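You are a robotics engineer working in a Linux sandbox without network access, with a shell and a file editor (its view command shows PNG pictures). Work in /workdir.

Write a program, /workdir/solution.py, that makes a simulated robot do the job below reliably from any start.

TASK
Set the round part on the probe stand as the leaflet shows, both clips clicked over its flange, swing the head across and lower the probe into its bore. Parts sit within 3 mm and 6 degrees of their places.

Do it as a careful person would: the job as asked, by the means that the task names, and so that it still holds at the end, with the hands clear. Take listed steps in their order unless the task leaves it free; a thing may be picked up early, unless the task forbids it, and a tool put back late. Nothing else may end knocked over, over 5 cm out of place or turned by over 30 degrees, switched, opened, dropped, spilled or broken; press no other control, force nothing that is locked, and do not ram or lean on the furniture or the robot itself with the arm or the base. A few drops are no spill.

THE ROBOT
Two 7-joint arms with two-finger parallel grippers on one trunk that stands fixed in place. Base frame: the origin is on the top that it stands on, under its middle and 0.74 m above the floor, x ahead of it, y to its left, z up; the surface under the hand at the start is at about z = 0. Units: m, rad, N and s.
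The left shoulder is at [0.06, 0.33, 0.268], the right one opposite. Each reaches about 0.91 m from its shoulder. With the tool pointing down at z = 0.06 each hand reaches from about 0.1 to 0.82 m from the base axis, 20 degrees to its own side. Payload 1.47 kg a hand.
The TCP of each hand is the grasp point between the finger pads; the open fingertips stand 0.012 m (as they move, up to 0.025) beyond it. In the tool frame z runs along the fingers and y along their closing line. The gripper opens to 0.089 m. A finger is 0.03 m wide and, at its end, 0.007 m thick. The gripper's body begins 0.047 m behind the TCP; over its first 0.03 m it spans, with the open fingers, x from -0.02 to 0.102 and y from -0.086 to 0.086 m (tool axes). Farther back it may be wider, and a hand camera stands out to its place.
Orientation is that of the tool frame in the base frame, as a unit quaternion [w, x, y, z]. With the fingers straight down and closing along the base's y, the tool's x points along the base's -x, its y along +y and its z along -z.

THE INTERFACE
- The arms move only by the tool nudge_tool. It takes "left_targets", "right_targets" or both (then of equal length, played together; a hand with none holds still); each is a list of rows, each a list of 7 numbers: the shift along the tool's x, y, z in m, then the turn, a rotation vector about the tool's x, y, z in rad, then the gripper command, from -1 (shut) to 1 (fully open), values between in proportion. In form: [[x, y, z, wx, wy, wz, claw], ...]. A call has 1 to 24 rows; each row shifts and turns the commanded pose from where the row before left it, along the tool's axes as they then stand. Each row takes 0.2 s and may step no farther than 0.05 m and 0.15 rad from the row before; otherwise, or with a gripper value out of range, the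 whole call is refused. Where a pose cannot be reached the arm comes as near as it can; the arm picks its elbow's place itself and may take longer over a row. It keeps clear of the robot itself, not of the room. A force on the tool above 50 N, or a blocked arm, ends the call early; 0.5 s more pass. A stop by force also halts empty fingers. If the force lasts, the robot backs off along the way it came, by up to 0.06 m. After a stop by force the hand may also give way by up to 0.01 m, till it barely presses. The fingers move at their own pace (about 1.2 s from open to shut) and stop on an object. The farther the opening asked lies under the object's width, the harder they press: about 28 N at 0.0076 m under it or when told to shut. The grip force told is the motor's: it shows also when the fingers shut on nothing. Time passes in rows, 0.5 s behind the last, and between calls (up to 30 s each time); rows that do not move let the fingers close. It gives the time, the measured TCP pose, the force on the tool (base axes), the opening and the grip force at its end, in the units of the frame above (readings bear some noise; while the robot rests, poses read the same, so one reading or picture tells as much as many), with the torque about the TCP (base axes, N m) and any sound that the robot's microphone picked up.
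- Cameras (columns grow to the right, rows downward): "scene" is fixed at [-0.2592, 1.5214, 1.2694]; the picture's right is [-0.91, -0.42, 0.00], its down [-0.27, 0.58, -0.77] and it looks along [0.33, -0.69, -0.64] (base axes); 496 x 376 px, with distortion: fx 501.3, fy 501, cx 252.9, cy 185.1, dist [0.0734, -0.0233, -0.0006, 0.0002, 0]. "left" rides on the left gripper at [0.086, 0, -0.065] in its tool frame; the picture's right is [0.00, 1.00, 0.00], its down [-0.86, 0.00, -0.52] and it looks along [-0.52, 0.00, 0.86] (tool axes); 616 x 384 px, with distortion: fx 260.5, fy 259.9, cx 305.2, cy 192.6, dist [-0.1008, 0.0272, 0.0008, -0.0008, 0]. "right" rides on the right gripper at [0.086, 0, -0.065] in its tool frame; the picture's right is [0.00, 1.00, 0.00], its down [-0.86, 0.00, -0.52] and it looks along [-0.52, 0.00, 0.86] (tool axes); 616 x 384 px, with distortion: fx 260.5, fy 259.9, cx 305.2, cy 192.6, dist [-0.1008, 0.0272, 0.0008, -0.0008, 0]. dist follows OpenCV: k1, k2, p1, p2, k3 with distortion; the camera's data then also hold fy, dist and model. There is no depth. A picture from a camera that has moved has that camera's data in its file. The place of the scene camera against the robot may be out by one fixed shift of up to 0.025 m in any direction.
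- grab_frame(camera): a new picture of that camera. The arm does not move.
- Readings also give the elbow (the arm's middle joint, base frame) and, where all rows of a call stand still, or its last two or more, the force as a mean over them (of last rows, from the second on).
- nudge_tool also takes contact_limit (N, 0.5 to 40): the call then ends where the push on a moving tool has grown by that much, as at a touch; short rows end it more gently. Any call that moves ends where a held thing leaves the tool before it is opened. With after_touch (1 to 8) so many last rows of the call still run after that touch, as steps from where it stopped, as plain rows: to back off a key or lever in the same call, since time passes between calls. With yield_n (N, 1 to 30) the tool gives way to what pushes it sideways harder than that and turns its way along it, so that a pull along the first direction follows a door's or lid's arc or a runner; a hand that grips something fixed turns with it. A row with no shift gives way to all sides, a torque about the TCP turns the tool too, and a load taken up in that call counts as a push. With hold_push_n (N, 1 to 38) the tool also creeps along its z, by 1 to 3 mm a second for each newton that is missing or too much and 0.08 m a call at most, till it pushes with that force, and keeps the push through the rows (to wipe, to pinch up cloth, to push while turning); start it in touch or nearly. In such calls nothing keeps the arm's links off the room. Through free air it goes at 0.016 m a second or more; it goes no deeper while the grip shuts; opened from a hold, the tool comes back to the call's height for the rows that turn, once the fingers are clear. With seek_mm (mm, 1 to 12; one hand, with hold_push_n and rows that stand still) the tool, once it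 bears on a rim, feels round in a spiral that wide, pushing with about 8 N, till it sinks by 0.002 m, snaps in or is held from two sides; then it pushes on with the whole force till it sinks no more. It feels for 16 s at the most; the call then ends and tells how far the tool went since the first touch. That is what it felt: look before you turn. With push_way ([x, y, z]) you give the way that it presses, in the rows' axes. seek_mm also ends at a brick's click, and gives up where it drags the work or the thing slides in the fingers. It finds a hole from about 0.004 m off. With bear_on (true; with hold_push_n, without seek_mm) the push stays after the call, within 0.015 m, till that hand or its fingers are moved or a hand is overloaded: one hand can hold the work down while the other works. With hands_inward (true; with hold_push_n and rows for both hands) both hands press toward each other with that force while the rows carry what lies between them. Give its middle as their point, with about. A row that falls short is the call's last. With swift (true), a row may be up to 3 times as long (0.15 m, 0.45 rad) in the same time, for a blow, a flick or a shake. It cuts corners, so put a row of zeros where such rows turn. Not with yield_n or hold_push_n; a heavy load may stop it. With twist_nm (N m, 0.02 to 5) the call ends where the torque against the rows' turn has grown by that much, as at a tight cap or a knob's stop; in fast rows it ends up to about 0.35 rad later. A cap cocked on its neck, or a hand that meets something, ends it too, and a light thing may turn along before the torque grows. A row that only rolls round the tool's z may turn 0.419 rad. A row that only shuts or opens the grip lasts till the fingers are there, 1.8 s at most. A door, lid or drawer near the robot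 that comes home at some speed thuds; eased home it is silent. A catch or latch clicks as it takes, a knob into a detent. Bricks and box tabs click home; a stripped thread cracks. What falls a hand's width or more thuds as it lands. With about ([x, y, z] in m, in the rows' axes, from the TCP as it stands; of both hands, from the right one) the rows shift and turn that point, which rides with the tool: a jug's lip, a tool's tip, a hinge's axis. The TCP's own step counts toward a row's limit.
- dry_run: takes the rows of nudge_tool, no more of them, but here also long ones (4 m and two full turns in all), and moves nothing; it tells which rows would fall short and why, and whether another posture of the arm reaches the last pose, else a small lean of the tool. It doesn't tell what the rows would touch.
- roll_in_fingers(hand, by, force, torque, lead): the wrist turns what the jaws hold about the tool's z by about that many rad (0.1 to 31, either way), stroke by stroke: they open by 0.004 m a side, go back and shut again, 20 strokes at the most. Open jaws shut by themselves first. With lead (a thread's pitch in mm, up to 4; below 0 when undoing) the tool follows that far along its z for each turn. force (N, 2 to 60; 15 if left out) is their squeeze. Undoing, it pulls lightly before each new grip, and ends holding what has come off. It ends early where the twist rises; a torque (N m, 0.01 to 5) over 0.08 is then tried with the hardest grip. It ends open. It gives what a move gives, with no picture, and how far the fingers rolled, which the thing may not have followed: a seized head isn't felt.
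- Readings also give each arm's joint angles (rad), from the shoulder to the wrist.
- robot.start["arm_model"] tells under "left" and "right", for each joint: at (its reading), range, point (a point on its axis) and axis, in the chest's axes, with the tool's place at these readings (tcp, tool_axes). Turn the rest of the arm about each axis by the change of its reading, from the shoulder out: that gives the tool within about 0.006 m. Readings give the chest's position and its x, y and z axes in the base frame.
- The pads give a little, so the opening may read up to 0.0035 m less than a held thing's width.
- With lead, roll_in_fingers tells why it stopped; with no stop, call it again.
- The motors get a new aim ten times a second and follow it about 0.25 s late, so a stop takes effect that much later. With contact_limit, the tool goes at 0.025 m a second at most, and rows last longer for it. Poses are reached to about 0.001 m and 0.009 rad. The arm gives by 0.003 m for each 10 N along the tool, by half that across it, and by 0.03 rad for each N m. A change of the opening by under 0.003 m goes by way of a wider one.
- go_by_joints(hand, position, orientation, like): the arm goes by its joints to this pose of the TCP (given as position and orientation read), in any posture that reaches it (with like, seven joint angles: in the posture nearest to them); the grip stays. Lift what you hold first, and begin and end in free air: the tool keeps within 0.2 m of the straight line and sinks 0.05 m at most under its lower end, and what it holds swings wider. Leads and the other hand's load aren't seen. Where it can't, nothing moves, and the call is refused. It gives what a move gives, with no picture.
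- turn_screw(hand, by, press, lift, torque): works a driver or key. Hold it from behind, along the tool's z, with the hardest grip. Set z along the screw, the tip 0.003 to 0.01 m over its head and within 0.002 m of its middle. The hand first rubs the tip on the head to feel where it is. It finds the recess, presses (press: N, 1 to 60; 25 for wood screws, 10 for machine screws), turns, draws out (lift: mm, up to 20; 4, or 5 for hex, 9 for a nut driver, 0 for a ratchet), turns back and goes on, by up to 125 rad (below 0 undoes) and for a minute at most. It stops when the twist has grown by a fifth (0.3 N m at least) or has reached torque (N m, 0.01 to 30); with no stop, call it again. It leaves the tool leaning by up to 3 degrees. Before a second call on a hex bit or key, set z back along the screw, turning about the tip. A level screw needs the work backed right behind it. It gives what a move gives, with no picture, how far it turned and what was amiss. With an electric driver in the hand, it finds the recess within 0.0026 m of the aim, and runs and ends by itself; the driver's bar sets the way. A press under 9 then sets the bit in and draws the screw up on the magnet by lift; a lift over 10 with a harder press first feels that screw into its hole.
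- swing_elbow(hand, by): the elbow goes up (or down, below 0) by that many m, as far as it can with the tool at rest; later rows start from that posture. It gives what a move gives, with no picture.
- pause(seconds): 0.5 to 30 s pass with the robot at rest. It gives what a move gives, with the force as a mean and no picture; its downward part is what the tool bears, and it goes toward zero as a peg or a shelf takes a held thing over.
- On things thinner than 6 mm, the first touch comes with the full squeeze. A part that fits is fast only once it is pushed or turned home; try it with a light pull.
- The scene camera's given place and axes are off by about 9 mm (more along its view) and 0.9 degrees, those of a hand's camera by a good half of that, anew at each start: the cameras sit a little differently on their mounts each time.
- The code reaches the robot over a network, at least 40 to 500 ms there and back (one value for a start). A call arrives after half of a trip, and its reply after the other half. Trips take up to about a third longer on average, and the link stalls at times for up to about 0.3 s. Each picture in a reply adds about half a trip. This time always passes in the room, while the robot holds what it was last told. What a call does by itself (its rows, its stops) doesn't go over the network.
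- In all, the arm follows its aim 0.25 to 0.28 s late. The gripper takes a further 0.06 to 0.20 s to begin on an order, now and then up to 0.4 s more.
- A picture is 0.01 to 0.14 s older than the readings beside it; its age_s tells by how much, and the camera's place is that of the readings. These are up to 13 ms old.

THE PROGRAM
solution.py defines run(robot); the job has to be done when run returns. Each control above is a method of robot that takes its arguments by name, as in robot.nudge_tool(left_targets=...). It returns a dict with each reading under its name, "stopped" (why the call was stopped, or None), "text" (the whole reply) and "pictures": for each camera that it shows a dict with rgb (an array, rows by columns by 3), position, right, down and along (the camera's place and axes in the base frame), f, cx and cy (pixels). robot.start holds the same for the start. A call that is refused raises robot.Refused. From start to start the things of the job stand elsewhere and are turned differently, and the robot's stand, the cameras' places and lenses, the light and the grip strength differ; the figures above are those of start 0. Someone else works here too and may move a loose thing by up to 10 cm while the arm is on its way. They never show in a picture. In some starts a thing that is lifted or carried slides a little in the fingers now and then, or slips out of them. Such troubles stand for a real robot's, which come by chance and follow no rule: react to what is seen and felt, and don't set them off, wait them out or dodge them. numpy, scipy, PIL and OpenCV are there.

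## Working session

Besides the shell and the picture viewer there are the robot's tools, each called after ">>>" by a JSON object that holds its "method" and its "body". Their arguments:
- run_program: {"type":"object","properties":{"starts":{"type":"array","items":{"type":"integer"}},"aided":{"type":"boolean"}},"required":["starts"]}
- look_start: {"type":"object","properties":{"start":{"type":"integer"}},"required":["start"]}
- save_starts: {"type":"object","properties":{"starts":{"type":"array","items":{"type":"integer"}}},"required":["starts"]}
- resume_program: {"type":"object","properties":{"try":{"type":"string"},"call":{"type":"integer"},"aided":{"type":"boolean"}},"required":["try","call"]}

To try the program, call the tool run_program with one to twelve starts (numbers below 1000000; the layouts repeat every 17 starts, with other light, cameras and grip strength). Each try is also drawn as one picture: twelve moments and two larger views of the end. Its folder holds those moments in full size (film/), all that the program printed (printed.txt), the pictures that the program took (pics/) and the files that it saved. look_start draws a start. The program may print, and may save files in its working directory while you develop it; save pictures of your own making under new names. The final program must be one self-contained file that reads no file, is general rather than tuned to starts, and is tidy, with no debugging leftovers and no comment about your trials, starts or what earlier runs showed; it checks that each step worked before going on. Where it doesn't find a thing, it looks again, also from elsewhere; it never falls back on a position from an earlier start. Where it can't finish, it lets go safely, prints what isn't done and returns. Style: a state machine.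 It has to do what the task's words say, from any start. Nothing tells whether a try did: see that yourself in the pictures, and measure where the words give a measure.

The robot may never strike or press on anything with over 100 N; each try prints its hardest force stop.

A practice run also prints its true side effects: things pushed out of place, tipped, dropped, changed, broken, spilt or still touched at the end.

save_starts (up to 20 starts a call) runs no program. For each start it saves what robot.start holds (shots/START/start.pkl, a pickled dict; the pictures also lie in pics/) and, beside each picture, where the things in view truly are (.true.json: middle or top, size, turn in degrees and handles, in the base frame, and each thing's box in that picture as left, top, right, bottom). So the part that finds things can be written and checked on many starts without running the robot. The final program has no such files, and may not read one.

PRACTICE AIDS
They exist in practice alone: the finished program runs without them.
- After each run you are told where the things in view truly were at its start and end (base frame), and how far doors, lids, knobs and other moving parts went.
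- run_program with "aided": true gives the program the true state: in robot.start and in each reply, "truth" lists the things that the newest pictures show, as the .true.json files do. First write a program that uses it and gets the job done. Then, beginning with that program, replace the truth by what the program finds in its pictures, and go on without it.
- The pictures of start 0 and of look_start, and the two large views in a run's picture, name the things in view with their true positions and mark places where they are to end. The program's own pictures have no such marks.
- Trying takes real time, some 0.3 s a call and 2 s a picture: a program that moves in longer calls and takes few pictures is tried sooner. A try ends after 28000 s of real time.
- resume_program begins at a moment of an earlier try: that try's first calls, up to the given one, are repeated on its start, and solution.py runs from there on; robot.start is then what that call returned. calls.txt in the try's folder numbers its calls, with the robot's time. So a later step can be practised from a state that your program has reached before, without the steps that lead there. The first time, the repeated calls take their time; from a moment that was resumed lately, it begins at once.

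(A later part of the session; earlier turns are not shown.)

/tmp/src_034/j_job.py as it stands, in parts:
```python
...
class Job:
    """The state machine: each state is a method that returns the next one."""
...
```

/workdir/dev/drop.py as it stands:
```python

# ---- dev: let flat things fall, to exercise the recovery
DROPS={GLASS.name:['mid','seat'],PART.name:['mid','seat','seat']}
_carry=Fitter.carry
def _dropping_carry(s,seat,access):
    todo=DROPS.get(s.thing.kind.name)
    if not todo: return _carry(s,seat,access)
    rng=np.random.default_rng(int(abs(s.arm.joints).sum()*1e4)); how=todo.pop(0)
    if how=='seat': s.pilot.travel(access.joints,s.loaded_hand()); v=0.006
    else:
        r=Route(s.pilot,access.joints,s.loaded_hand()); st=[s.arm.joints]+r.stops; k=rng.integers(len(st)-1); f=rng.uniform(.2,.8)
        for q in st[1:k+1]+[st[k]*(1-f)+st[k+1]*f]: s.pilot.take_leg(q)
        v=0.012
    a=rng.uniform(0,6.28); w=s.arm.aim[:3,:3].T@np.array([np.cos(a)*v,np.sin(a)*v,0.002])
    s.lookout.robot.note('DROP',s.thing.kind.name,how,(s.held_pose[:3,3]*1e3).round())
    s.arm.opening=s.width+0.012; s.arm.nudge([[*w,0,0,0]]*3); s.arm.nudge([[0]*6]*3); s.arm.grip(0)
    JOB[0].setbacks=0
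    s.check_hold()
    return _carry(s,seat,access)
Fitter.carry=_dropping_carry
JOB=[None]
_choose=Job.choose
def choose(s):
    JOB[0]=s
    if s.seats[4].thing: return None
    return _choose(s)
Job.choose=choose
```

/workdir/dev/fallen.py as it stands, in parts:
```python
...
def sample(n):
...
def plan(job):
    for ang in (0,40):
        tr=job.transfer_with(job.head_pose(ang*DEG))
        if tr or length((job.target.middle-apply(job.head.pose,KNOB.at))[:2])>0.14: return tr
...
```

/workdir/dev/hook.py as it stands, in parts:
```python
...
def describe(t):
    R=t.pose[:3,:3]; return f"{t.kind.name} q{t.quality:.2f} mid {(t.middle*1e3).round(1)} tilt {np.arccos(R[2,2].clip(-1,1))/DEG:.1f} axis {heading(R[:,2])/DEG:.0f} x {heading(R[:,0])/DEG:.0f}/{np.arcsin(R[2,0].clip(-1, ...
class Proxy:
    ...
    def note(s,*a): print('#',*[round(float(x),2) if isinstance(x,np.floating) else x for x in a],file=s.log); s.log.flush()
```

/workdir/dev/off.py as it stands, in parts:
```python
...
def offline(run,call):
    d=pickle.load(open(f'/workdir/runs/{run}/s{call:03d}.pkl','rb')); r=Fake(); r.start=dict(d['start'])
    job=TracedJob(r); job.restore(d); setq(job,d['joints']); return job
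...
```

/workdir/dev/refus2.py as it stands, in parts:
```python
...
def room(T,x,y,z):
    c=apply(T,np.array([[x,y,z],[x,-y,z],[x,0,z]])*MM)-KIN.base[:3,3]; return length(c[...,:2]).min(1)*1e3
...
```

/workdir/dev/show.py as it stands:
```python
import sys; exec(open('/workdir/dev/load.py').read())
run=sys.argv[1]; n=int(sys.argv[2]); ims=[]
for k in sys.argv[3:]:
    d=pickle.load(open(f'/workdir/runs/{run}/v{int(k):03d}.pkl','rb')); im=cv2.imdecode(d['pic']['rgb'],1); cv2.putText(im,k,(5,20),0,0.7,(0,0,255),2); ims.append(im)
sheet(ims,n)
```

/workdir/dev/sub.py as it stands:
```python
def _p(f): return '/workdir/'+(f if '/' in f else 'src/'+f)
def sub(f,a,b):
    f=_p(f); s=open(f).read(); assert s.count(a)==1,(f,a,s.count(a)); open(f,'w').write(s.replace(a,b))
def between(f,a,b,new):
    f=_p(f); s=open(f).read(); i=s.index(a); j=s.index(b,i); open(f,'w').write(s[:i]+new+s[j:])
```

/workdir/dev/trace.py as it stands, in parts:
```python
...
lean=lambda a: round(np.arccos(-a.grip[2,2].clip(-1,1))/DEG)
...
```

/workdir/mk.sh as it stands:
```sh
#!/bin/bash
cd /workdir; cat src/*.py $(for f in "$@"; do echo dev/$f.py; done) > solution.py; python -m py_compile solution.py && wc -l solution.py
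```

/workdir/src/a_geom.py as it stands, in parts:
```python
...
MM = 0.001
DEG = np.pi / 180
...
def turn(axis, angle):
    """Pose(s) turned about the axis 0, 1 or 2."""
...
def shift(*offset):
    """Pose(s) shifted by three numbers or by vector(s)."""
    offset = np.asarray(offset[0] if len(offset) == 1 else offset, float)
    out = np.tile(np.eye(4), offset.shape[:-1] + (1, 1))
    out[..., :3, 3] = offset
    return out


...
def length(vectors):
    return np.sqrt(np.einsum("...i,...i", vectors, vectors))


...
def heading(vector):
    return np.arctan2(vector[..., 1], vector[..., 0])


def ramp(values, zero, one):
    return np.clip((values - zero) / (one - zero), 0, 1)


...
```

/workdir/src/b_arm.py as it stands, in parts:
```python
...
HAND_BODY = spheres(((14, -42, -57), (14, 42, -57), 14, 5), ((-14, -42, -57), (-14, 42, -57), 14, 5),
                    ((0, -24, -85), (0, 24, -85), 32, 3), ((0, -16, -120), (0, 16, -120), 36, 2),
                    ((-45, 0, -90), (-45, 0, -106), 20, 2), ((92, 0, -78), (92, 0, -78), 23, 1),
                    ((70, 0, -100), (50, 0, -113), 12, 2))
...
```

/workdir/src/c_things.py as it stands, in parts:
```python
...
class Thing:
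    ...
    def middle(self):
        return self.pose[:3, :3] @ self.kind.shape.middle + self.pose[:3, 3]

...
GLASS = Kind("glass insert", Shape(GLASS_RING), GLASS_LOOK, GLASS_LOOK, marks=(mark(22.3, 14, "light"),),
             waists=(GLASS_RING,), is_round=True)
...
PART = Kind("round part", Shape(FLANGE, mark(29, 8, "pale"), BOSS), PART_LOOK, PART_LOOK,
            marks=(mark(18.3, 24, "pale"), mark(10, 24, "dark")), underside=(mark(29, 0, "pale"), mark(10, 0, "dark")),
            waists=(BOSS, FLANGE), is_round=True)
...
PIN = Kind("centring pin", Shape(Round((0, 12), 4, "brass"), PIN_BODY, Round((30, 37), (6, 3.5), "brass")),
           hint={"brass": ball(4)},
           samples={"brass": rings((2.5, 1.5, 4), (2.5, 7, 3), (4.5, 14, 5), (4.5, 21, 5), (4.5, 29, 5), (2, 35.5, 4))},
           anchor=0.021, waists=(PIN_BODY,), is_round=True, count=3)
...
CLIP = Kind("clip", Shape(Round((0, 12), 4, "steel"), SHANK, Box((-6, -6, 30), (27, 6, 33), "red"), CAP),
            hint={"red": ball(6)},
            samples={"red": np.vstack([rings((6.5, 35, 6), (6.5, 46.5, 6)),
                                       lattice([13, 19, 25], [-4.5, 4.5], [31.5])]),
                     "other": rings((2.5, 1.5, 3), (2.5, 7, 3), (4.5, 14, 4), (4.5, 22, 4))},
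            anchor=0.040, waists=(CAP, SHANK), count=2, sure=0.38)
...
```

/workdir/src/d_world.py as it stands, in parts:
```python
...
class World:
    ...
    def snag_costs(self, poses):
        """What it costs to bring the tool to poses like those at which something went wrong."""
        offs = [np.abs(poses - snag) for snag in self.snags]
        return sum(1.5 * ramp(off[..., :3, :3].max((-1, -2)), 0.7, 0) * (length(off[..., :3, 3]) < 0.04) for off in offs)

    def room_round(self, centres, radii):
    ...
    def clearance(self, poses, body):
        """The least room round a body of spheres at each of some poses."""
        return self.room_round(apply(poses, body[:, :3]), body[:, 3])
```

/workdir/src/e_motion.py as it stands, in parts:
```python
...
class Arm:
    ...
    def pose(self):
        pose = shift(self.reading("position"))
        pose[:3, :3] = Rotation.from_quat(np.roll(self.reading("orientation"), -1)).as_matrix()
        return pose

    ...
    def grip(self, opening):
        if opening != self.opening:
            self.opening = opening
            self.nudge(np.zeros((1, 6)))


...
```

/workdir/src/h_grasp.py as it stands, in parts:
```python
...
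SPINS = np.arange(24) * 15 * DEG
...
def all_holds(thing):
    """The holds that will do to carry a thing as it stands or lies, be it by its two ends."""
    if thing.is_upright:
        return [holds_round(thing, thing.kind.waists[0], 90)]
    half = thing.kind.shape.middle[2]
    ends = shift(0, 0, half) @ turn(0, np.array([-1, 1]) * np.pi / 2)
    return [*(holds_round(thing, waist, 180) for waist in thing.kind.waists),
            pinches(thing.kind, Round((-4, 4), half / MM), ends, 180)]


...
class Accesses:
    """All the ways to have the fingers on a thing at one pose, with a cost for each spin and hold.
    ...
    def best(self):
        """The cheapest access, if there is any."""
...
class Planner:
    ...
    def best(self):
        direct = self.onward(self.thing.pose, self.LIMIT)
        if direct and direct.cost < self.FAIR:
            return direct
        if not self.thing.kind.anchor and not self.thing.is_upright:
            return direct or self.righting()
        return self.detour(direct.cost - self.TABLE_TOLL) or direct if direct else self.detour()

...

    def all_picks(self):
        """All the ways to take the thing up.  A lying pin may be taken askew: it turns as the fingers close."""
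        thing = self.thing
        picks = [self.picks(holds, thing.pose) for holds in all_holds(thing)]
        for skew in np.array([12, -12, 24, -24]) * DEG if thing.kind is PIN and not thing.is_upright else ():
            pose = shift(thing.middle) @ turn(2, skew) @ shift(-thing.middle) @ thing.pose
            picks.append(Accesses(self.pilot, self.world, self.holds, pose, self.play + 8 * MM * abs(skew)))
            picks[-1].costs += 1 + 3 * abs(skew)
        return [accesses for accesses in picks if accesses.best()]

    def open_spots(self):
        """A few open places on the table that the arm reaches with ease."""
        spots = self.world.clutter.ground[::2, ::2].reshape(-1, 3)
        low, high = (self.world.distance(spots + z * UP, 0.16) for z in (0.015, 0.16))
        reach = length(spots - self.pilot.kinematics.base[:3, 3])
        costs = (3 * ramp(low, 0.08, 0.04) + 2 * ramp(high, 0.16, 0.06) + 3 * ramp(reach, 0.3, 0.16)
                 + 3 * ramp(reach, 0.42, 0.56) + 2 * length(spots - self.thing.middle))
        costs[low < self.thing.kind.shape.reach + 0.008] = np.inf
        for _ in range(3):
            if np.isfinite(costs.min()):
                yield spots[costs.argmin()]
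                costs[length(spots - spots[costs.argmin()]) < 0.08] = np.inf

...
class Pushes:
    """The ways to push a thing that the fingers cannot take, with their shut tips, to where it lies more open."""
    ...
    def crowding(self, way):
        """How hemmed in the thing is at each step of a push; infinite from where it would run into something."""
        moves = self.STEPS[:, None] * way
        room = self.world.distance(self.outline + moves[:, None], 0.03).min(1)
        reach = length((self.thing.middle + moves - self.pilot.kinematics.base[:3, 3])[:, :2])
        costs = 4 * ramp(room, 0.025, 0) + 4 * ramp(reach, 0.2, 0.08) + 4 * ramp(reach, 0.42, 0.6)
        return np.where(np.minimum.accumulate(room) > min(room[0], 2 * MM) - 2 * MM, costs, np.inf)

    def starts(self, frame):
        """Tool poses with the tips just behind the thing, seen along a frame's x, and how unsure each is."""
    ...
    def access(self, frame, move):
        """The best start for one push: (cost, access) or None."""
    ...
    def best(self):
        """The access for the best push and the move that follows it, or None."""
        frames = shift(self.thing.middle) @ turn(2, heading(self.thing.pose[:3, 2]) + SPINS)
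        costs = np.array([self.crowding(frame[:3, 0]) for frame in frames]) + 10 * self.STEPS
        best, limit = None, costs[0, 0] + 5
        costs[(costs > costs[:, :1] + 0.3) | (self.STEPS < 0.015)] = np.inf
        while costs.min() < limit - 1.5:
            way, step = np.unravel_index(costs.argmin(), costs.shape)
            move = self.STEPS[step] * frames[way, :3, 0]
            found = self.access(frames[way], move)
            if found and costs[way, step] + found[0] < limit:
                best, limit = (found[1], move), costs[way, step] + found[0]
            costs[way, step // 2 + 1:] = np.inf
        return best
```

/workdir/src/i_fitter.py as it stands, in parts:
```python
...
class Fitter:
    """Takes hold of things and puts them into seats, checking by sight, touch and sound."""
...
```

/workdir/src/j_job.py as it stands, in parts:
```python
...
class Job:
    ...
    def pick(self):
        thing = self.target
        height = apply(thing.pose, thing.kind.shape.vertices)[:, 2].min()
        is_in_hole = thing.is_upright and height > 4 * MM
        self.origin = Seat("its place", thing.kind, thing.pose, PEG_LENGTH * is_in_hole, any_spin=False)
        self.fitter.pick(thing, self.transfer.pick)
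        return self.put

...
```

```bash
cd /workdir; cat > t2.py <<'EOF'
exec(open('/workdir/dev/sub.py').read())
sub('d_world.py','''        offs = [np.abs(poses - snag) for snag in self.snags]
        return sum(1.5 * ramp(off[..., :3, :3].max((-1, -2)), 0.7, 0) * (length(off[..., :3, 3]) < 0.04) for off in offs)
''','''        return sum(1.5 * ramp(np.abs(poses - snag)[..., :3, :3].max((-1, -2)), 0.7, 0)
                   * (length((poses - snag)[..., :3, 3]) < 0.04) for snag in self.snags)
''')
EOF
python t2.py; cat > dev/res.py <<'EOF'
RESUME=('042_start114',534)
_choose=Job.choose
def choose(s):
    if s.seats[3].thing: return None
    return _choose(s)
Job.choose=choose
EOF
cat >> dev/trace.py <<'EOF'
_shove=Fitter.shove
def shove(s,t,a,m):
    s.lookout.robot.note('SHOVE',describe(t),'move',(m*1e3).round(),'lean',lean(a),'at',(a.grip[:3,3]*1e3).round()); _shove(s,t,a,m)
Fitter.shove=shove
EOF
./mk.sh hook trace res; ls runs/042_start114/s5*.pkl
```

```text
2410 solution.py
runs/042_start114/s501.pkl
runs/042_start114/s514.pkl
runs/042_start114/s522.pkl
runs/042_start114/s534.pkl
```

>>> {"method": "resume_program", "body": {"try": "042_start114", "call": 534}}

```text
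start 114: the program ran to its end; ended at 1183 s after 113 calls; force stops 0; side effects: none; picture: runs/043_start114/film.png
truly, at the start (base frame, m): glass insert middle [0.218, 0.529, 0.007], turned 157.0 degrees; round part middle [0.077, 0.488, 0.012], turned -30.0 degrees; centring pin middle [0.236, 0.14, 0.019], turned 132.0 degrees; centring pin middle [0.477, 0.352, 0.019], turned 106.0 degrees; stage clip middle [0.145, 0.457, 0.01], turned -26.0 degrees; stage clip middle [0.186, 0.274, 0.007], turned -176.0 degrees; blue mandrel middle [0.058, 0.704, 0.025], turned 90.0 degrees; blue mandrel middle [0.112, 0.704, 0.025], turned 90.0 degrees; blue mandrel middle [0.058, 0.65, 0.025], turned 90.0 degrees; datum ball middle [0.166, 0.704, 0.031], turned 90.0 degrees; carrying knob middle [-0.01, 0.718, 0.02], turned 90.0 degrees; blue mandrel middle [0.112, 0.65, 0.025], turned 90.0 degrees; carrying knob middle [-0.01, 0.78, 0.02], turned 90.0 degrees; datum ball middle [0.166, 0.65, 0.031], turned 90.0 degrees; mandrel holder middle [0.139, 0.677, 0.01], turned -90.0 degrees; datum ball middle [0.22, 0.704, 0.031], turned 90.0 degrees
truly, at the end (base frame, m): glass insert middle [0.263, 0.418, 0.042], turned 174.0 degrees; round part middle [0.077, 0.488, 0.012], turned -30.0 degrees; centring pin middle [0.299, 0.418, 0.047], turned 121.0 degrees; centring pin middle [0.265, 0.333, 0.006], turned -100.0 degrees; centring pin middle [0.238, 0.443, 0.047], turned -165.0 degrees; stage clip middle [0.145, 0.457, 0.01], turned -26.0 degrees; stage clip middle [0.186, 0.274, 0.007], turned -176.0 degrees; pin holder middle [0.269, 0.24, 0.01], turned -90.0 degrees; swivel column middle [0.386, 0.418, 0.118], turned to 0.0 degrees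 (shut 0.0, open 90.0); small probe head middle [0.37, 0.5, 0.2], slid to 0.0 (shut 0.0, open 0.05); leaflet middle [0.614, 0.332, 0.133], turned -89.0 degrees; datum ball middle [0.166, 0.65, 0.031], turned 90.0 degrees; blue bezel middle [0.276, -0.012, 0.004], turned -90.0 degrees; blue mandrel middle [0.112, 0.65, 0.025], turned 90.0 degrees; datum ball middle [0.22, 0.704, 0.031], turned 90.0 degrees; mandrel holder middle [0.139, 0.677, 0.01], turned -90.0 degrees
truly, parts that move: small probe head slides from 0 (shut) to 50 (open) mm: 0 at the start, 0 to 0 on the way, 0 at the end; swivel column turns from 0 (shut) to 90 (open) degrees: 0 at the start, 0 to 0 on the way, 0 at the end
setback: the fingers cannot get at the centring pin
setback: the fingers cannot get at the centring pin
setback: the fingers cannot get at the centring pin
setback: the fingers cannot get at the centring pin
setback: the fingers cannot get at the centring pin
not done: setting centring pin 3, setting the round part, setting the left clip, setting the right clip, swinging the head across, lowering the probe
real 248 cpu 54 seated 3
```

```bash
cd /workdir; ./lg 043_start114 | grep -v ' go \|PIC\|STATE' | cut -c1-220
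```

```text
# SHOVE centring pin q0.79 mid [245. 332.3 6. ] tilt 90.0 axis -4 x 86/27 move [30. -2. 0.] lean 20 at [213. 325. 30.]
535 t980.9 nudge1 [0. 0. 0.] c-1.00 -> [246.3 328.8 95. ] F [-0.1, -0.3, 0.9] gap 0.2 15.8
539 t989.3 nudge11 [-0. -0. 45.] c-1.00 {lim4.0} -> [212.5 324.5 29.5] F [1.1, 0.3, 0.2] gap 0.2 15.2
540 t992.7 nudge13 [-19.9 -19.9 -10.3] c-1.00 {lim4.0} -> [242.8 322.3 29.8] F [-0.1, 0.4, -0.3] gap 0.2 15.7
541 t995.6 nudge7 [ 0. -0. -45.] c-1.00 {lim13.0} -> [257.3 320.6 71.8] F [-0.3, -0.5, -0.6] gap 0.2 15.1
546 t1004.4 nudge1 [0. 0. 0.] c1.00 -> [260.4 334.3 94.2] F [-0.8, 0.3, 0.4] gap 88.2 0.1
# centring pin q0.68 mid [264. 333. 6.] tilt 90.0 axis -11 x -101/-48
# SETBACK the fingers cannot get at the centring pin
# holder q0.80 mid [267.8 239.8 10. ] tilt 0.0 axis 0 x 0/0
# centring pin q0.62 mid [264.2 332.9 6. ] tilt 90.0 axis -10 x -100/60
# SETBACK the fingers cannot get at the centring pin
# holder q0.80 mid [268. 240.1 10. ] tilt 0.0 axis 0 x 0/0
# centring pin q0.75 mid [263.9 333.1 6. ] tilt 90.0 axis -10 x 80/-11
# SETBACK the fingers cannot get at the centring pin
# holder q0.80 mid [267.8 240.2 10. ] tilt 0.0 axis 0 x 0/0
# centring pin q0.75 mid [263.9 333. 6. ] tilt 90.0 axis -10 x -100/57
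# SETBACK the fingers cannot get at the centring pin
# holder q0.80 mid [267.8 240.2 10. ] tilt 0.0 axis 0 x 0/0
# centring pin q0.76 mid [264.4 332.9 6. ] tilt 90.0 axis -10 x -100/-24
# SETBACK the fingers cannot get at the centring pin
```

```bash
cd /workdir; ls runs/043_start114/*.pkl | head -12; python dev/show.py 043_start114 2 0 1 2 4; cat dev/off.py; cat src/b_arm.py
```

```text
runs/043_start114/raw.pkl
runs/043_start114/s534.pkl
runs/043_start114/s541.pkl
runs/043_start114/s554.pkl
runs/043_start114/s562.pkl
runs/043_start114/s572.pkl
runs/043_start114/s582.pkl
runs/043_start114/s596.pkl
runs/043_start114/s604.pkl
runs/043_start114/s617.pkl
runs/043_start114/s625.pkl
runs/043_start114/s647.pkl
exec(open('/workdir/dev/load.py').read())
_d=describe
exec(open('/workdir/dev/trace.py').read())
class Fake:
    class Refused(Exception): pass
    calls=0
    def note(s,*a): print('#',*[round(float(x),2) if isinstance(x,np.floating) else x for x in a])
def offline(run,call):
    d=pickle.load(open(f'/workdir/runs/{run}/s{call:03d}.pkl','rb')); r=Fake(); r.start=dict(d['start'])
    job=TracedJob(r); job.restore(d); setq(job,d['joints']); return job
def setq(job,q):
    T=KIN.frames(q)[0,6]; job.arm.reply={**job.arm.reply,'left_joint angles':q,'left_position':T[:3,3],'left_orientation':np.roll(Rotation.from_matrix(T[:3,:3]).as_quat(),1)}
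def pics(run,ks,job): return load([f'/workdir/runs/{run}/v{k:03d}.pkl' for k in ks],job.lookout.camera)
def last(run,i=-1): return int(sorted(glob.glob(f'/workdir/runs/{run}/s[0-9]*.pkl'))[i][-7:-4])
SURVEYS=[r.split('/')[-1] for r in sorted(glob.glob('/workdir/runs/02[12]_*')) if glob.glob(r+'/s0*.pkl')]
def truthof(P,name):
    L={}
    for p in P:
        for t in (p.truth['things'] if isinstance(p.truth,dict) else p.truth or []):
            if t['name']==name: L[tuple(np.round(t['centre'][:2],2))]=t
    return list(L.values())
def layout(k):
    d=pickle.load(open(f'/workdir/lay/s{k:03d}.pkl','rb')); r=Fake(); r.start=dict(d['start'])
    job=TracedJob(r); job.restore(d); setq(job,np.array([-.5,-.5,.1,2.2,0,1.4,1.])); return job
LAYOUTS=[int(f[-7:-4]) for f in sorted(glob.glob('/workdir/lay/s*.pkl'))]

def raw(run):
    f=open(f'/workdir/runs/{run}/raw.pkl','rb'); out={}
    try:
        while True: c=pickle.load(f); out[c[0]]=c[1:]
    except EOFError: return out
def poseof(r):
    T=shift(r['left_position']); T[:3,:3]=Rotation.from_quat(np.roll(r['left_orientation'],-1)).as_matrix(); return T


# ---------------------------------------------------------------- the robot's build

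FULL_GAP, PAD_HALF_WIDTH = 0.0888, 0.015
UPPER_ARM, FOREARM, WRIST = (0.0525, 0, 0.293), (-0.0775, 0, 0.3425), (-0.076, 0, 0.247)
HAND_BODY = spheres(((14, -42, -57), (14, 42, -57), 14, 5), ((-14, -42, -57), (-14, 42, -57), 14, 5),
                    ((0, -24, -85), (0, 24, -85), 32, 3), ((0, -16, -120), (0, 16, -120), 36, 2),
                    ((-45, 0, -90), (-45, 0, -106), 20, 2), ((92, 0, -78), (92, 0, -78), 23, 1),
                    ((70, 0, -100), (50, 0, -113), 12, 2))
LINKS = {1: spheres(((0, 10, 0), (0, -75, 0), 47, 3), ((0, -80, 50), (0, -75, 105), 42, 2),
                    ((0, -35, 120), (0, 0, 125), 45, 2), ((0, 0, 165), (0, 0, 200), 45, 2)),
         2: spheres(((-35, -12, -60), (0, -35, 0), 45, 3)),
         3: spheres(((0, 10, 0), (0, 80, 0), 43, 3), ((-25, 75, 35), (-70, 65, 100), 40, 3),
                    ((-77, 20, 120), (-77, 0, 185), 40, 3)),
         4: spheres(((0, 10, -135), (0, 60, -85), 35, 3), ((0, 65, -45), (0, 65, 0), 34, 2)),
         5: spheres(((0, 25, 0), (0, -40, 0), 37, 3), ((-38, -20, 0), (-38, -20, 35), 36, 2),
                    ((-76, 0, -3), (-76, 0, 95), 40, 4))}
PEDESTAL = Shape(Round((0, 12), 64), Round((12, 270), (46, 52)), Box((-85, -25, 10), (-40, 25, 50)))
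GUARD, GUARD_RADIUS = spheres(((17, 0, 55), (17, 0, 55), 70, 1), ((8, 0, 137), (8, 0, 137), 63, 1)), 0.066
MAST = Shape(Round((0, 110), 52), Box((-145, -35, 85), (85, 35, 125)), Box((-70, -20, 120), (20, 20, 330)),
             Box((-120, -20, 330), (-30, 20, 540)), Box((-180, -20, 540), (-80, 20, 800)))


def fingertip(gap):
    """How far the fingertips stand beyond the TCP: the fingers swing on parallel links."""
    return np.sqrt(0.055 ** 2 - (gap / 2 - 0.0089) ** 2) - 0.030


def finger_spheres(gap, fine=False):
    """Both fingers with their knuckles; the fine model follows the pads to about a millimetre."""
    y, z = gap / 2 / MM, fingertip(gap) / MM
    chains = [((-7, y + 11, z - 43), (7, y + 11, z - 43), 10, 2),
              ((0, y + 26, z - 58), (0, 50 + 0.62 * y, z - 72), 13, 2)]
    if fine:
        chains += [((-12, y + 3.5, z - back), (12, y + 3.5, z - back), 3.5, 7) for back in (3.5, 8, 13, 19, 26, 33)]
        chains += [((-14, y + out, z - 1), (14, y + out, z - 1), 1, 7) for out in (1, 6)]
        chains += [((x, y + 9, z - 9), (x, y + 9, z - 30), 4, 4) for x in (-5, 5)]
    else:
        chains += [((x, y + 5, z - 7), (x, y + 5, z - 27), 9, 3) for x in (-8, 8)]
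    one = spheres(*chains)
    return np.vstack([one, one * [1, -1, 1, 1]])


def hand_spheres(gap):
    return np.vstack([HAND_BODY, finger_spheres(gap)])


class Kinematics:
    """One arm: seven joints that turn in turn about z and y when it stands straight up."""

    def __init__(self, model, chest):
        self.shoulder = np.array(model["point"][0]) + chest
        self.sense = np.where(np.arange(7) % 2, 1, np.sign(model["axis"][0][2]))
        self.low, self.high = np.array(model["range"]).T
        self.base = shift(self.shoulder * [1, 1, 0])
        self.owner = np.concatenate([np.full(len(s), joint) for joint, s in LINKS.items()])

    def frames(self, joints):
        """The frames of the first six links and of the tool (N x 7 x 4 x 4)."""
        joints = np.atleast_2d(joints) * self.sense
        offsets = {0: self.shoulder, 2: UPPER_ARM, 4: FOREARM, 6: WRIST}
        frame, out = np.eye(4), []
        for j in range(7):
            step = turn(1 if j % 2 else 2, joints[:, j] + (np.pi if j == 6 else 0))
            if j == 2:
                frame = frame @ step @ shift(offsets[j])
            else:
                frame = frame @ shift(offsets[j]) @ step if j in offsets else frame @ step
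            out.append(frame)
        return np.stack(out, 1)

    def postures(self, pose, last=np.linspace(-2.9, 2.9, 88)):
        """The postures that reach a tool pose, for a row of angles of the last joint."""
        hand = pose @ turn(2, np.pi - last * self.sense[6])
        to_wrist = apply(hand, -np.array(WRIST)) - self.shoulder
        hand, hinge = hand[:, :3, :3], hand[:, :3, 1]
        upper, fore = length(UPPER_ARM), length(FOREARM)
        straight = np.arctan2(UPPER_ARM[0], UPPER_ARM[2]) - np.arctan2(FOREARM[0], FOREARM[2])
        found = []
        with np.errstate(invalid="ignore"):
            elbow = straight + np.arccos((length(to_wrist) ** 2 - upper ** 2 - fore ** 2) / (2 * upper * fore))
            unbend = turn(1, -elbow)[:, :3, :3]
            local = unbend @ UPPER_ARM + FOREARM
            flat = to_wrist - (to_wrist * hinge).sum(1, keepdims=True) * hinge
            span = length(flat)[:, None]
            cosine = local[:, 2:] / span
            for side in (1, -1):
                z = (cosine * flat + side * np.sqrt(1 - cosine ** 2) * np.cross(hinge, flat)) / span
                x = (to_wrist - local[:, 2:] * z) / local[:, :1]
                forearm = np.stack([x, np.cross(z, x), z], 2)
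                arm, wrist = forearm @ unbend, forearm.transpose(0, 2, 1) @ hand
                for way in (1, -1):
                    found.append(np.stack([
                        heading(way * arm[:, :, 2]), way * np.arccos(np.clip(arm[:, 2, 2], -1, 1)),
                        np.arctan2(way * arm[:, 2, 1], -way * arm[:, 2, 0]), elbow,
                        np.arctan2(-wrist[:, 0, 1], wrist[:, 1, 1]), np.arctan2(-wrist[:, 2, 0], wrist[:, 2, 2]),
                        last * self.sense[6]], 1) * self.sense)
            found = np.concatenate(found)
            return found[self.slack(found) > 0.02]

    def slack(self, joints):
        """How far the joints are from the nearest end of their ranges."""
        return np.minimum(joints - self.low, self.high - joints).min(-1)

    def link_spheres(self, frames):
        """Centres (N x M x 3) and radii of the spheres that fill the links."""
        centres = np.concatenate([apply(frames[:, joint], s[:, :3]) for joint, s in LINKS.items()], 1)
        return centres, np.concatenate([s[:, 3] for s in LINKS.values()])

    def pedestal_room(self, centres, radii):
        return (PEDESTAL.pieces[1].distance(centres - self.base[:3, 3]) - radii).min(-1)

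    def hand_room(self, poses, hand):
        """Room to spare between the hand and the zone round the pedestal that the controller keeps it out of."""
        centres = apply(poses, hand[:, :3]) - self.base[:3, 3]
        bulges = length(centres[..., None, :] - GUARD[:, :3]) - GUARD[:, 3]
        return (np.minimum(bulges.min(-1), length(centres[..., :2]) - GUARD_RADIUS) - hand[:, 3]).min(-1)

    def self_room(self, frames, hand):
        """Room to spare between the outer end of the arm and its own pedestal and upper links."""
        centres, radii = self.link_spheres(frames)
        wrist = self.owner >= 4
        room = np.minimum(self.hand_room(frames[:, 6], hand),
                          self.pedestal_room(centres[:, wrist], radii[wrist] + 0.028))
        centres = np.concatenate([centres, apply(frames[:, 6], hand[:, :3])], 1)
        radii = np.concatenate([radii, hand[:, 3]])
        owner = np.concatenate([self.owner, np.full(len(hand), 6)])
        for first, second in ((owner <= 2, owner >= 4), (owner == 3, owner == 6)):
            a, b = centres[:, first], centres[:, second]
            square = (a * a).sum(-1)[:, :, None] + (b * b).sum(-1)[:, None] - 2 * a @ b.transpose(0, 2, 1)
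            room = np.minimum(room, (np.sqrt(square) - radii[first, None] - radii[second]).min((1, 2)) - 0.03)
        return room
```

View /workdir/pics/a.png

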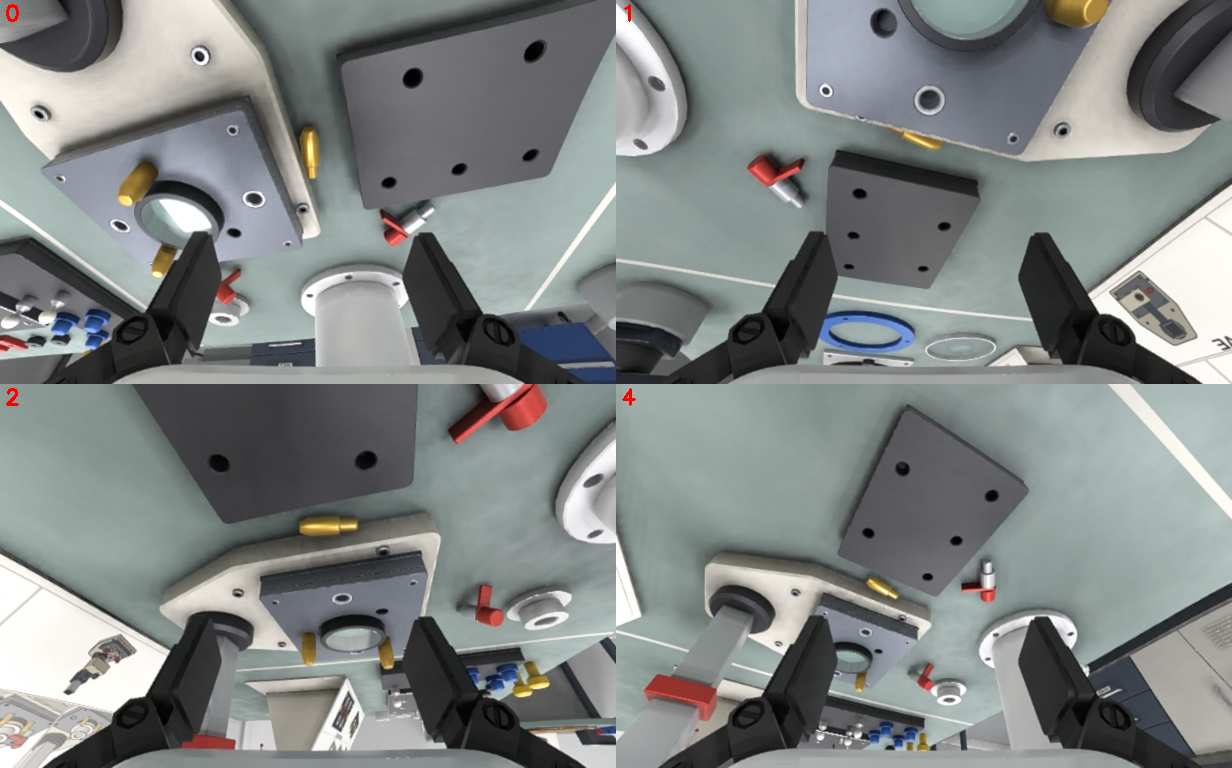

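```bash
cd /workdir; export OMP_NUM_THREADS=1; cat > t2.py <<'EOF'
exec(open('/workdir/dev/fallen.py').read().split("if __name__")[0])
job=offline('043_start114',554); t=job.target; job.seat=job.seats[3]
print(describe(t)); P=Pushes(job.pilot,t)
frames = shift(t.middle) @ turn(2, heading(t.pose[:3, 2]) + SPINS)
for f in frames:
    c=P.crowding(f[:3,0])
    if np.isfinite(c[2]):
        poses,costs=P.starts(f)
        rb=P.world.clearance(poses,HAND_BODY)-4*MM; rf=P.world.clearance(poses,P.blade)-MM
        print(round(heading(f[:3,0])/DEG),c.round(1),(rb>0).sum(),(rf>0).sum(),((rb>0)&(rf>0)).sum(),[ (lambda a:a and round(a[0],1))(P.access(f,s*f[:3,0])) for s in (0.02,0.04,0.06,0.09)])
EOF
python t2.py
```

```text
centring pin q0.68 mid [264. 333.   6.] tilt 90.0 axis -11 x -101/-48
-11 [3.8 3.5 3.2 2.9 2.6 2.3 2.1 2.1 1.9 1.2 0.8 0.  0. ] 591 0 0 [None, None, None, None]
4 [3.8 3.9 4.  inf inf inf inf inf inf inf inf inf inf] 621 92 60 [np.float64(5.1), np.float64(5.6), np.float64(5.7), None]
-176 [3.8 3.9 4.1 4.3 4.5 4.7 4.9 4.6 4.8 4.5 3.9 5.6 7.6] 537 22 17 [np.float64(3.1), np.float64(7.3), None, None]
-161 [3.8 3.5 3.2 3.2 4.  4.9 5.7 6.  5.  5.9 6.2 7.  inf] 484 0 0 [None, None, None, None]
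-146 [3.8 3.  3.  4.2 inf inf inf inf inf inf inf inf inf] 482 0 0 [None, None, None, None]
-131 [3.8 2.7 3.5 inf inf inf inf inf inf inf inf inf inf] 500 0 0 [None, None, None, None]
-116 [3.8 2.4 3.8 inf inf inf inf inf inf inf inf inf inf] 507 0 0 [None, None, None, None]
-101 [3.8 2.4 3.9 inf inf inf inf inf inf inf inf inf inf] 574 0 0 [None, None, None, None]
-86 [3.8 2.4 4.  inf inf inf inf inf inf inf inf inf inf] 599 0 0 [None, None, None, None]
-71 [3.8 2.3 3.8 inf inf inf inf inf inf inf inf inf inf] 609 0 0 [None, None, None, None]
-56 [3.8 2.5 3.5 inf inf inf inf inf inf inf inf inf inf] 616 0 0 [None, None, None, None]
-41 [3.8 2.8 2.9 3.9 inf inf inf inf inf inf inf inf inf] 608 0 0 [None, None, None, None]
-26 [3.8 3.1 2.4 2.9 3.6 4.  inf inf inf inf inf inf inf] 626 0 0 [None, None, None, None]
```

```bash
cd /workdir; export OMP_NUM_THREADS=1; cat > t2.py <<'EOF'
exec(open('/workdir/dev/sub.py').read())
between('h_grasp.py','''    def all_picks(self):''','''    def open_spots(self):''','''    def askew(self, holds, skews):
        """A lying pin may be taken askew: it turns as the fingers close."""
        thing = self.thing
        for skew in np.outer(skews, [DEG, -DEG]).ravel() if thing.kind is PIN and not thing.is_upright else ():
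            pose = shift(thing.middle) @ turn(2, skew) @ shift(-thing.middle) @ thing.pose
            picks = Accesses(self.pilot, self.world, holds, pose, self.play + 8 * MM * abs(skew))
            picks.costs += 1 + 3 * abs(skew)
            yield picks

    def all_picks(self):
        """All the ways to take the thing up; the last resort is askew by its ends."""
        holds = all_holds(self.thing)
        picks = [*(self.picks(each, self.thing.pose) for each in holds), *self.askew(self.holds, (12, 24))]
        return list(filter(Accesses.best, picks)) or list(filter(Accesses.best, self.askew(holds[-1], (5, 10))))

''')
sub('h_grasp.py','''    ends = shift(0, 0, half) @ turn(0, np.array([-1, 1]) * np.pi / 2)''','''    ends = shift(0, 0, half) @ turn(2, heading(thing.pose[2, :2])) @ turn(0, np.array([-1, 1]) * np.pi / 2)''')
sub('h_grasp.py','''        return np.where(np.minimum.accumulate(room) > min(room[0], 2 * MM) - 2 * MM, costs, np.inf)''','''        is_free = room > min(room[0], 2 * MM) - 2 * MM - 0.08 * self.STEPS
        return np.where(np.logical_and.accumulate(is_free), costs, np.inf)''')
sub('h_grasp.py','''        """How hemmed in the thing is at each step of a push; infinite from where it would run into something."""''','''        """How hemmed in the thing is at each step of a push; infinite from where it would more than graze something."""''')
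sub('h_grasp.py','''heading(self.thing.pose[:3, 2]) + SPINS)
        costs = np.array([self.crowding''','''np.arange(72) * 5 * DEG)
        costs = np.array([self.crowding''')
EOF
python t2.py; grep -n "def between" -A8 dev/sub.py; cat > t.py <<'EOF'
exec(open('/workdir/dev/fallen.py').read().split("if __name__")[0])
for n in map(int,sys.argv[1:]):
    if n<0: job=offline(*[('042_start114',534),('043_start114',554)][-n-1]); t=job.target; job.seat=job.seats[3]
    else: job,t,gap=sample(n)
    out=f'{n} {t.kind.name[:4]} {(t.middle[:2]*1e3).round()} ax {heading(t.pose[:3,2])/DEG:.0f}'
    t0=time.process_time(); tr=plan(job)
    if tr: out+=f' GRIP {tr.cost:.1f} w{tr.pick.width*1e3:.0f} {time.process_time()-t0:.0f}s'
    for _ in range(3 if n<0 or not tr else 0):
        t0=time.process_time(); p=Pushes(job.pilot,t).best()
        if not p: out+=f' | NO PUSH {time.process_time()-t0:.0f}s'; break
        a,m=p; t.pose=shift(m)@t.pose; out+=f' | {(m[:2]*1e3).round()} lean {lean(a)} {time.process_time()-t0:.0f}s'
        tr=plan(job)
        if tr: out+=f' OK {tr.cost:.1f}'; break
    print(out,flush=True)
EOF
(timeout 550 python t.py -1 60 64 76 92 140 172 176 232 244 256 272 5 41 > p1.txt 2>&1 &) ; timeout 550 python t.py -2 65 75 93 105 107 115 141 193 219 221 225 253 289 > p2.txt 2>&1; sleep 15; cat p1.txt p2.txt
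```

```text
4:def between(f,a,b,new):
5-    f=_p(f); s=open(f).read(); i=s.index(a); j=s.index(b,i); open(f,'w').write(s[:i]+new+s[j:])
-1 cent [245. 332.] ax -4 GRIP 8.2 w37 4s | [20.  2.] lean 20 2s OK 11.1
60 cent [148. 343.] ax -163 | [-51. 109.] lean 40 1s OK 4.5
64 cent [228. 428.] ax 30 | [-70.   0.] lean 20 1s OK 4.9
76 cent [278. 433.] ax 12 GRIP 7.5 w37 5s
92 cent [196. 333.] ax -73 | [ -10. -120.] lean 20 5s OK 2.4
140 cent [197. 298.] ax -103 GRIP 16.3 w37 5s
172 cent [192. 308.] ax 113 | [  -0. -120.] lean 20 4s OK 2.1
176 cent [106. 385.] ax 124 | [ 10. -17.] lean 40 2s | NO PUSH 1s
232 cent [328. 405.] ax -82 GRIP 8.3 w37 2s
244 cent [306. 617.] ax 81 | [58. 16.] lean 40 1s OK 5.6
256 cent [166. 540.] ax 113 GRIP 8.0 w37 4s
272 cent [261. 435.] ax -8 GRIP 11.7 w37 4s
5 clip [194. 222.] ax 138 | [-30.  -5.] lean 20 2s OK 3.5
41 cent [138. 360.] ax -50 | [-34.  73.] lean 40 3s OK 5.0
-2 cent [264. 333.] ax -11 GRIP 7.5 w37 4s | [110.   0.] lean 20 2s OK 2.2
65 cent [415. 256.] ax 179 | [-87. -50.] lean 20 1s OK 0.8
75 clip [167. 325.] ax 60 | [  2. -20.] lean 40 2s OK 9.4
93 clip [161. 298.] ax 56 | NO PUSH 2s
105 cent [233. 386.] ax -178 GRIP 10.2 w37 4s
107 clip [161. 333.] ax 28 | [ 10. -17.] lean 40 2s OK 6.4
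115 clip [147. 279.] ax 42 | [ -41. -113.] lean 40 1s OK 8.7
141 clip [166. 295.] ax 91 | [-8. 18.] lean 20 2s OK 18.7
193 cent [369. 240.] ax 7 | [-75. -27.] lean 20 2s OK 4.9
219 clip [150. 324.] ax 52 | [ 2. 20.] lean 40 1s | [ 23. -33.] lean 40 1s OK 11.1
221 clip [190. 218.] ax -44 | [-40.   3.] lean 20 2s OK 6.3
225 cent [259. 195.] ax -50 GRIP 8.8 w37 3s
253 clip [172. 275.] ax -103 GRIP 13.0 w48 4s
289 cent [504. 218.] ax -101 | [ 5. 19.] lean 40 1s | [ 7. 19.] lean 40 1s | NO PUSH 1s
```

```bash
cd /workdir; awk 'length>120{print FILENAME": "FNR": "length}' src/*.py; ./mk.sh hook trace res
```

```text
2416 solution.py
```

>>> {"method": "resume_program", "body": {"try": "042_start114", "call": 534}}

```text
start 114: the program ran to its end; ended at 1102 s after 71 calls; force stops 0; side effects: none; picture: runs/044_start114/film.png
truly, at the start (base frame, m): glass insert middle [0.218, 0.529, 0.007], turned 157.0 degrees; round part middle [0.077, 0.488, 0.012], turned -30.0 degrees; centring pin middle [0.236, 0.14, 0.019], turned 132.0 degrees; centring pin middle [0.477, 0.352, 0.019], turned 106.0 degrees; stage clip middle [0.145, 0.457, 0.01], turned -26.0 degrees; stage clip middle [0.186, 0.274, 0.007], turned -176.0 degrees; blue mandrel middle [0.058, 0.704, 0.025], turned 90.0 degrees; blue mandrel middle [0.112, 0.704, 0.025], turned 90.0 degrees; blue mandrel middle [0.058, 0.65, 0.025], turned 90.0 degrees; datum ball middle [0.166, 0.704, 0.031], turned 90.0 degrees; carrying knob middle [-0.01, 0.718, 0.02], turned 90.0 degrees; blue mandrel middle [0.112, 0.65, 0.025], turned 90.0 degrees; carrying knob middle [-0.01, 0.78, 0.02], turned 90.0 degrees; datum ball middle [0.166, 0.65, 0.031], turned 90.0 degrees; mandrel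 holder middle [0.139, 0.677, 0.01], turned -90.0 degrees; datum ball middle [0.22, 0.704, 0.031], turned 90.0 degrees
truly, at the end (base frame, m): glass insert middle [0.263, 0.418, 0.042], turned 174.0 degrees; round part middle [0.077, 0.488, 0.012], turned -30.0 degrees; centring pin middle [0.299, 0.418, 0.047], turned 121.0 degrees; centring pin middle [0.238, 0.393, 0.047], turned -23.0 degrees; centring pin middle [0.238, 0.443, 0.047], turned -165.0 degrees; stage clip middle [0.145, 0.457, 0.01], turned -26.0 degrees; stage clip middle [0.186, 0.274, 0.007], turned -176.0 degrees; swivel column middle [0.386, 0.418, 0.118], turned to 0.0 degrees (shut 0.0, open 90.0); small probe head middle [0.37, 0.5, 0.2], slid to 0.0 (shut 0.0, open 0.05); pin holder middle [0.269, 0.24, 0.01], turned -90.0 degrees; datum ball middle [0.166, 0.65, 0.031], turned 90.0 degrees; blue mandrel middle [0.112, 0.65, 0.025], turned 90.0 degrees; mandrel holder middle [0.139, 0.677, 0.01], turned -90.0 degrees; datum ball middle [0.22, 0.704, 0.031], turned 90.0 degrees; blue mandrel middle [0.058, 0.65, 0.025], turned 90.0 degrees; datum ball middle [0.166, 0.704, 0.031], turned 90.0 degrees
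truly, parts that move: swivel column turns from 0 (shut) to 90 (open) degrees: 0 at the start, 0 to 0 on the way, 0 at the end; small probe head slides from 0 (shut) to 50 (open) mm: 0 at the start, 0 to 0 on the way, 0 at the end
not done: setting the round part, setting the left clip, setting the right clip, swinging the head across, lowering the probe
real 141 cpu 15 seated 4
```

```bash
cd /workdir; python - <<'EOF'
s=open('dev/drop.py').read()
s=s.replace("DROPS={GLASS.name:['mid','seat'],PART.name:['mid','seat','seat']}","DROPS={PIN.name:['mid','seat','seat','seat'],CLIP.name:['seat','mid','seat']}")
s=s.replace("    if s.seats[4].thing: return None\n","")
s=s.replace("how=todo.pop(0)\n","how=todo.pop(0) if seat.depth and seat.name!='the holder' or todo[0]=='mid' else None\n    if not how: return _carry(s,seat,access)\n")
open('dev/drop.py','w').write(s)
EOF
./mk.sh hook trace drop
```

```text
2437 solution.py
```

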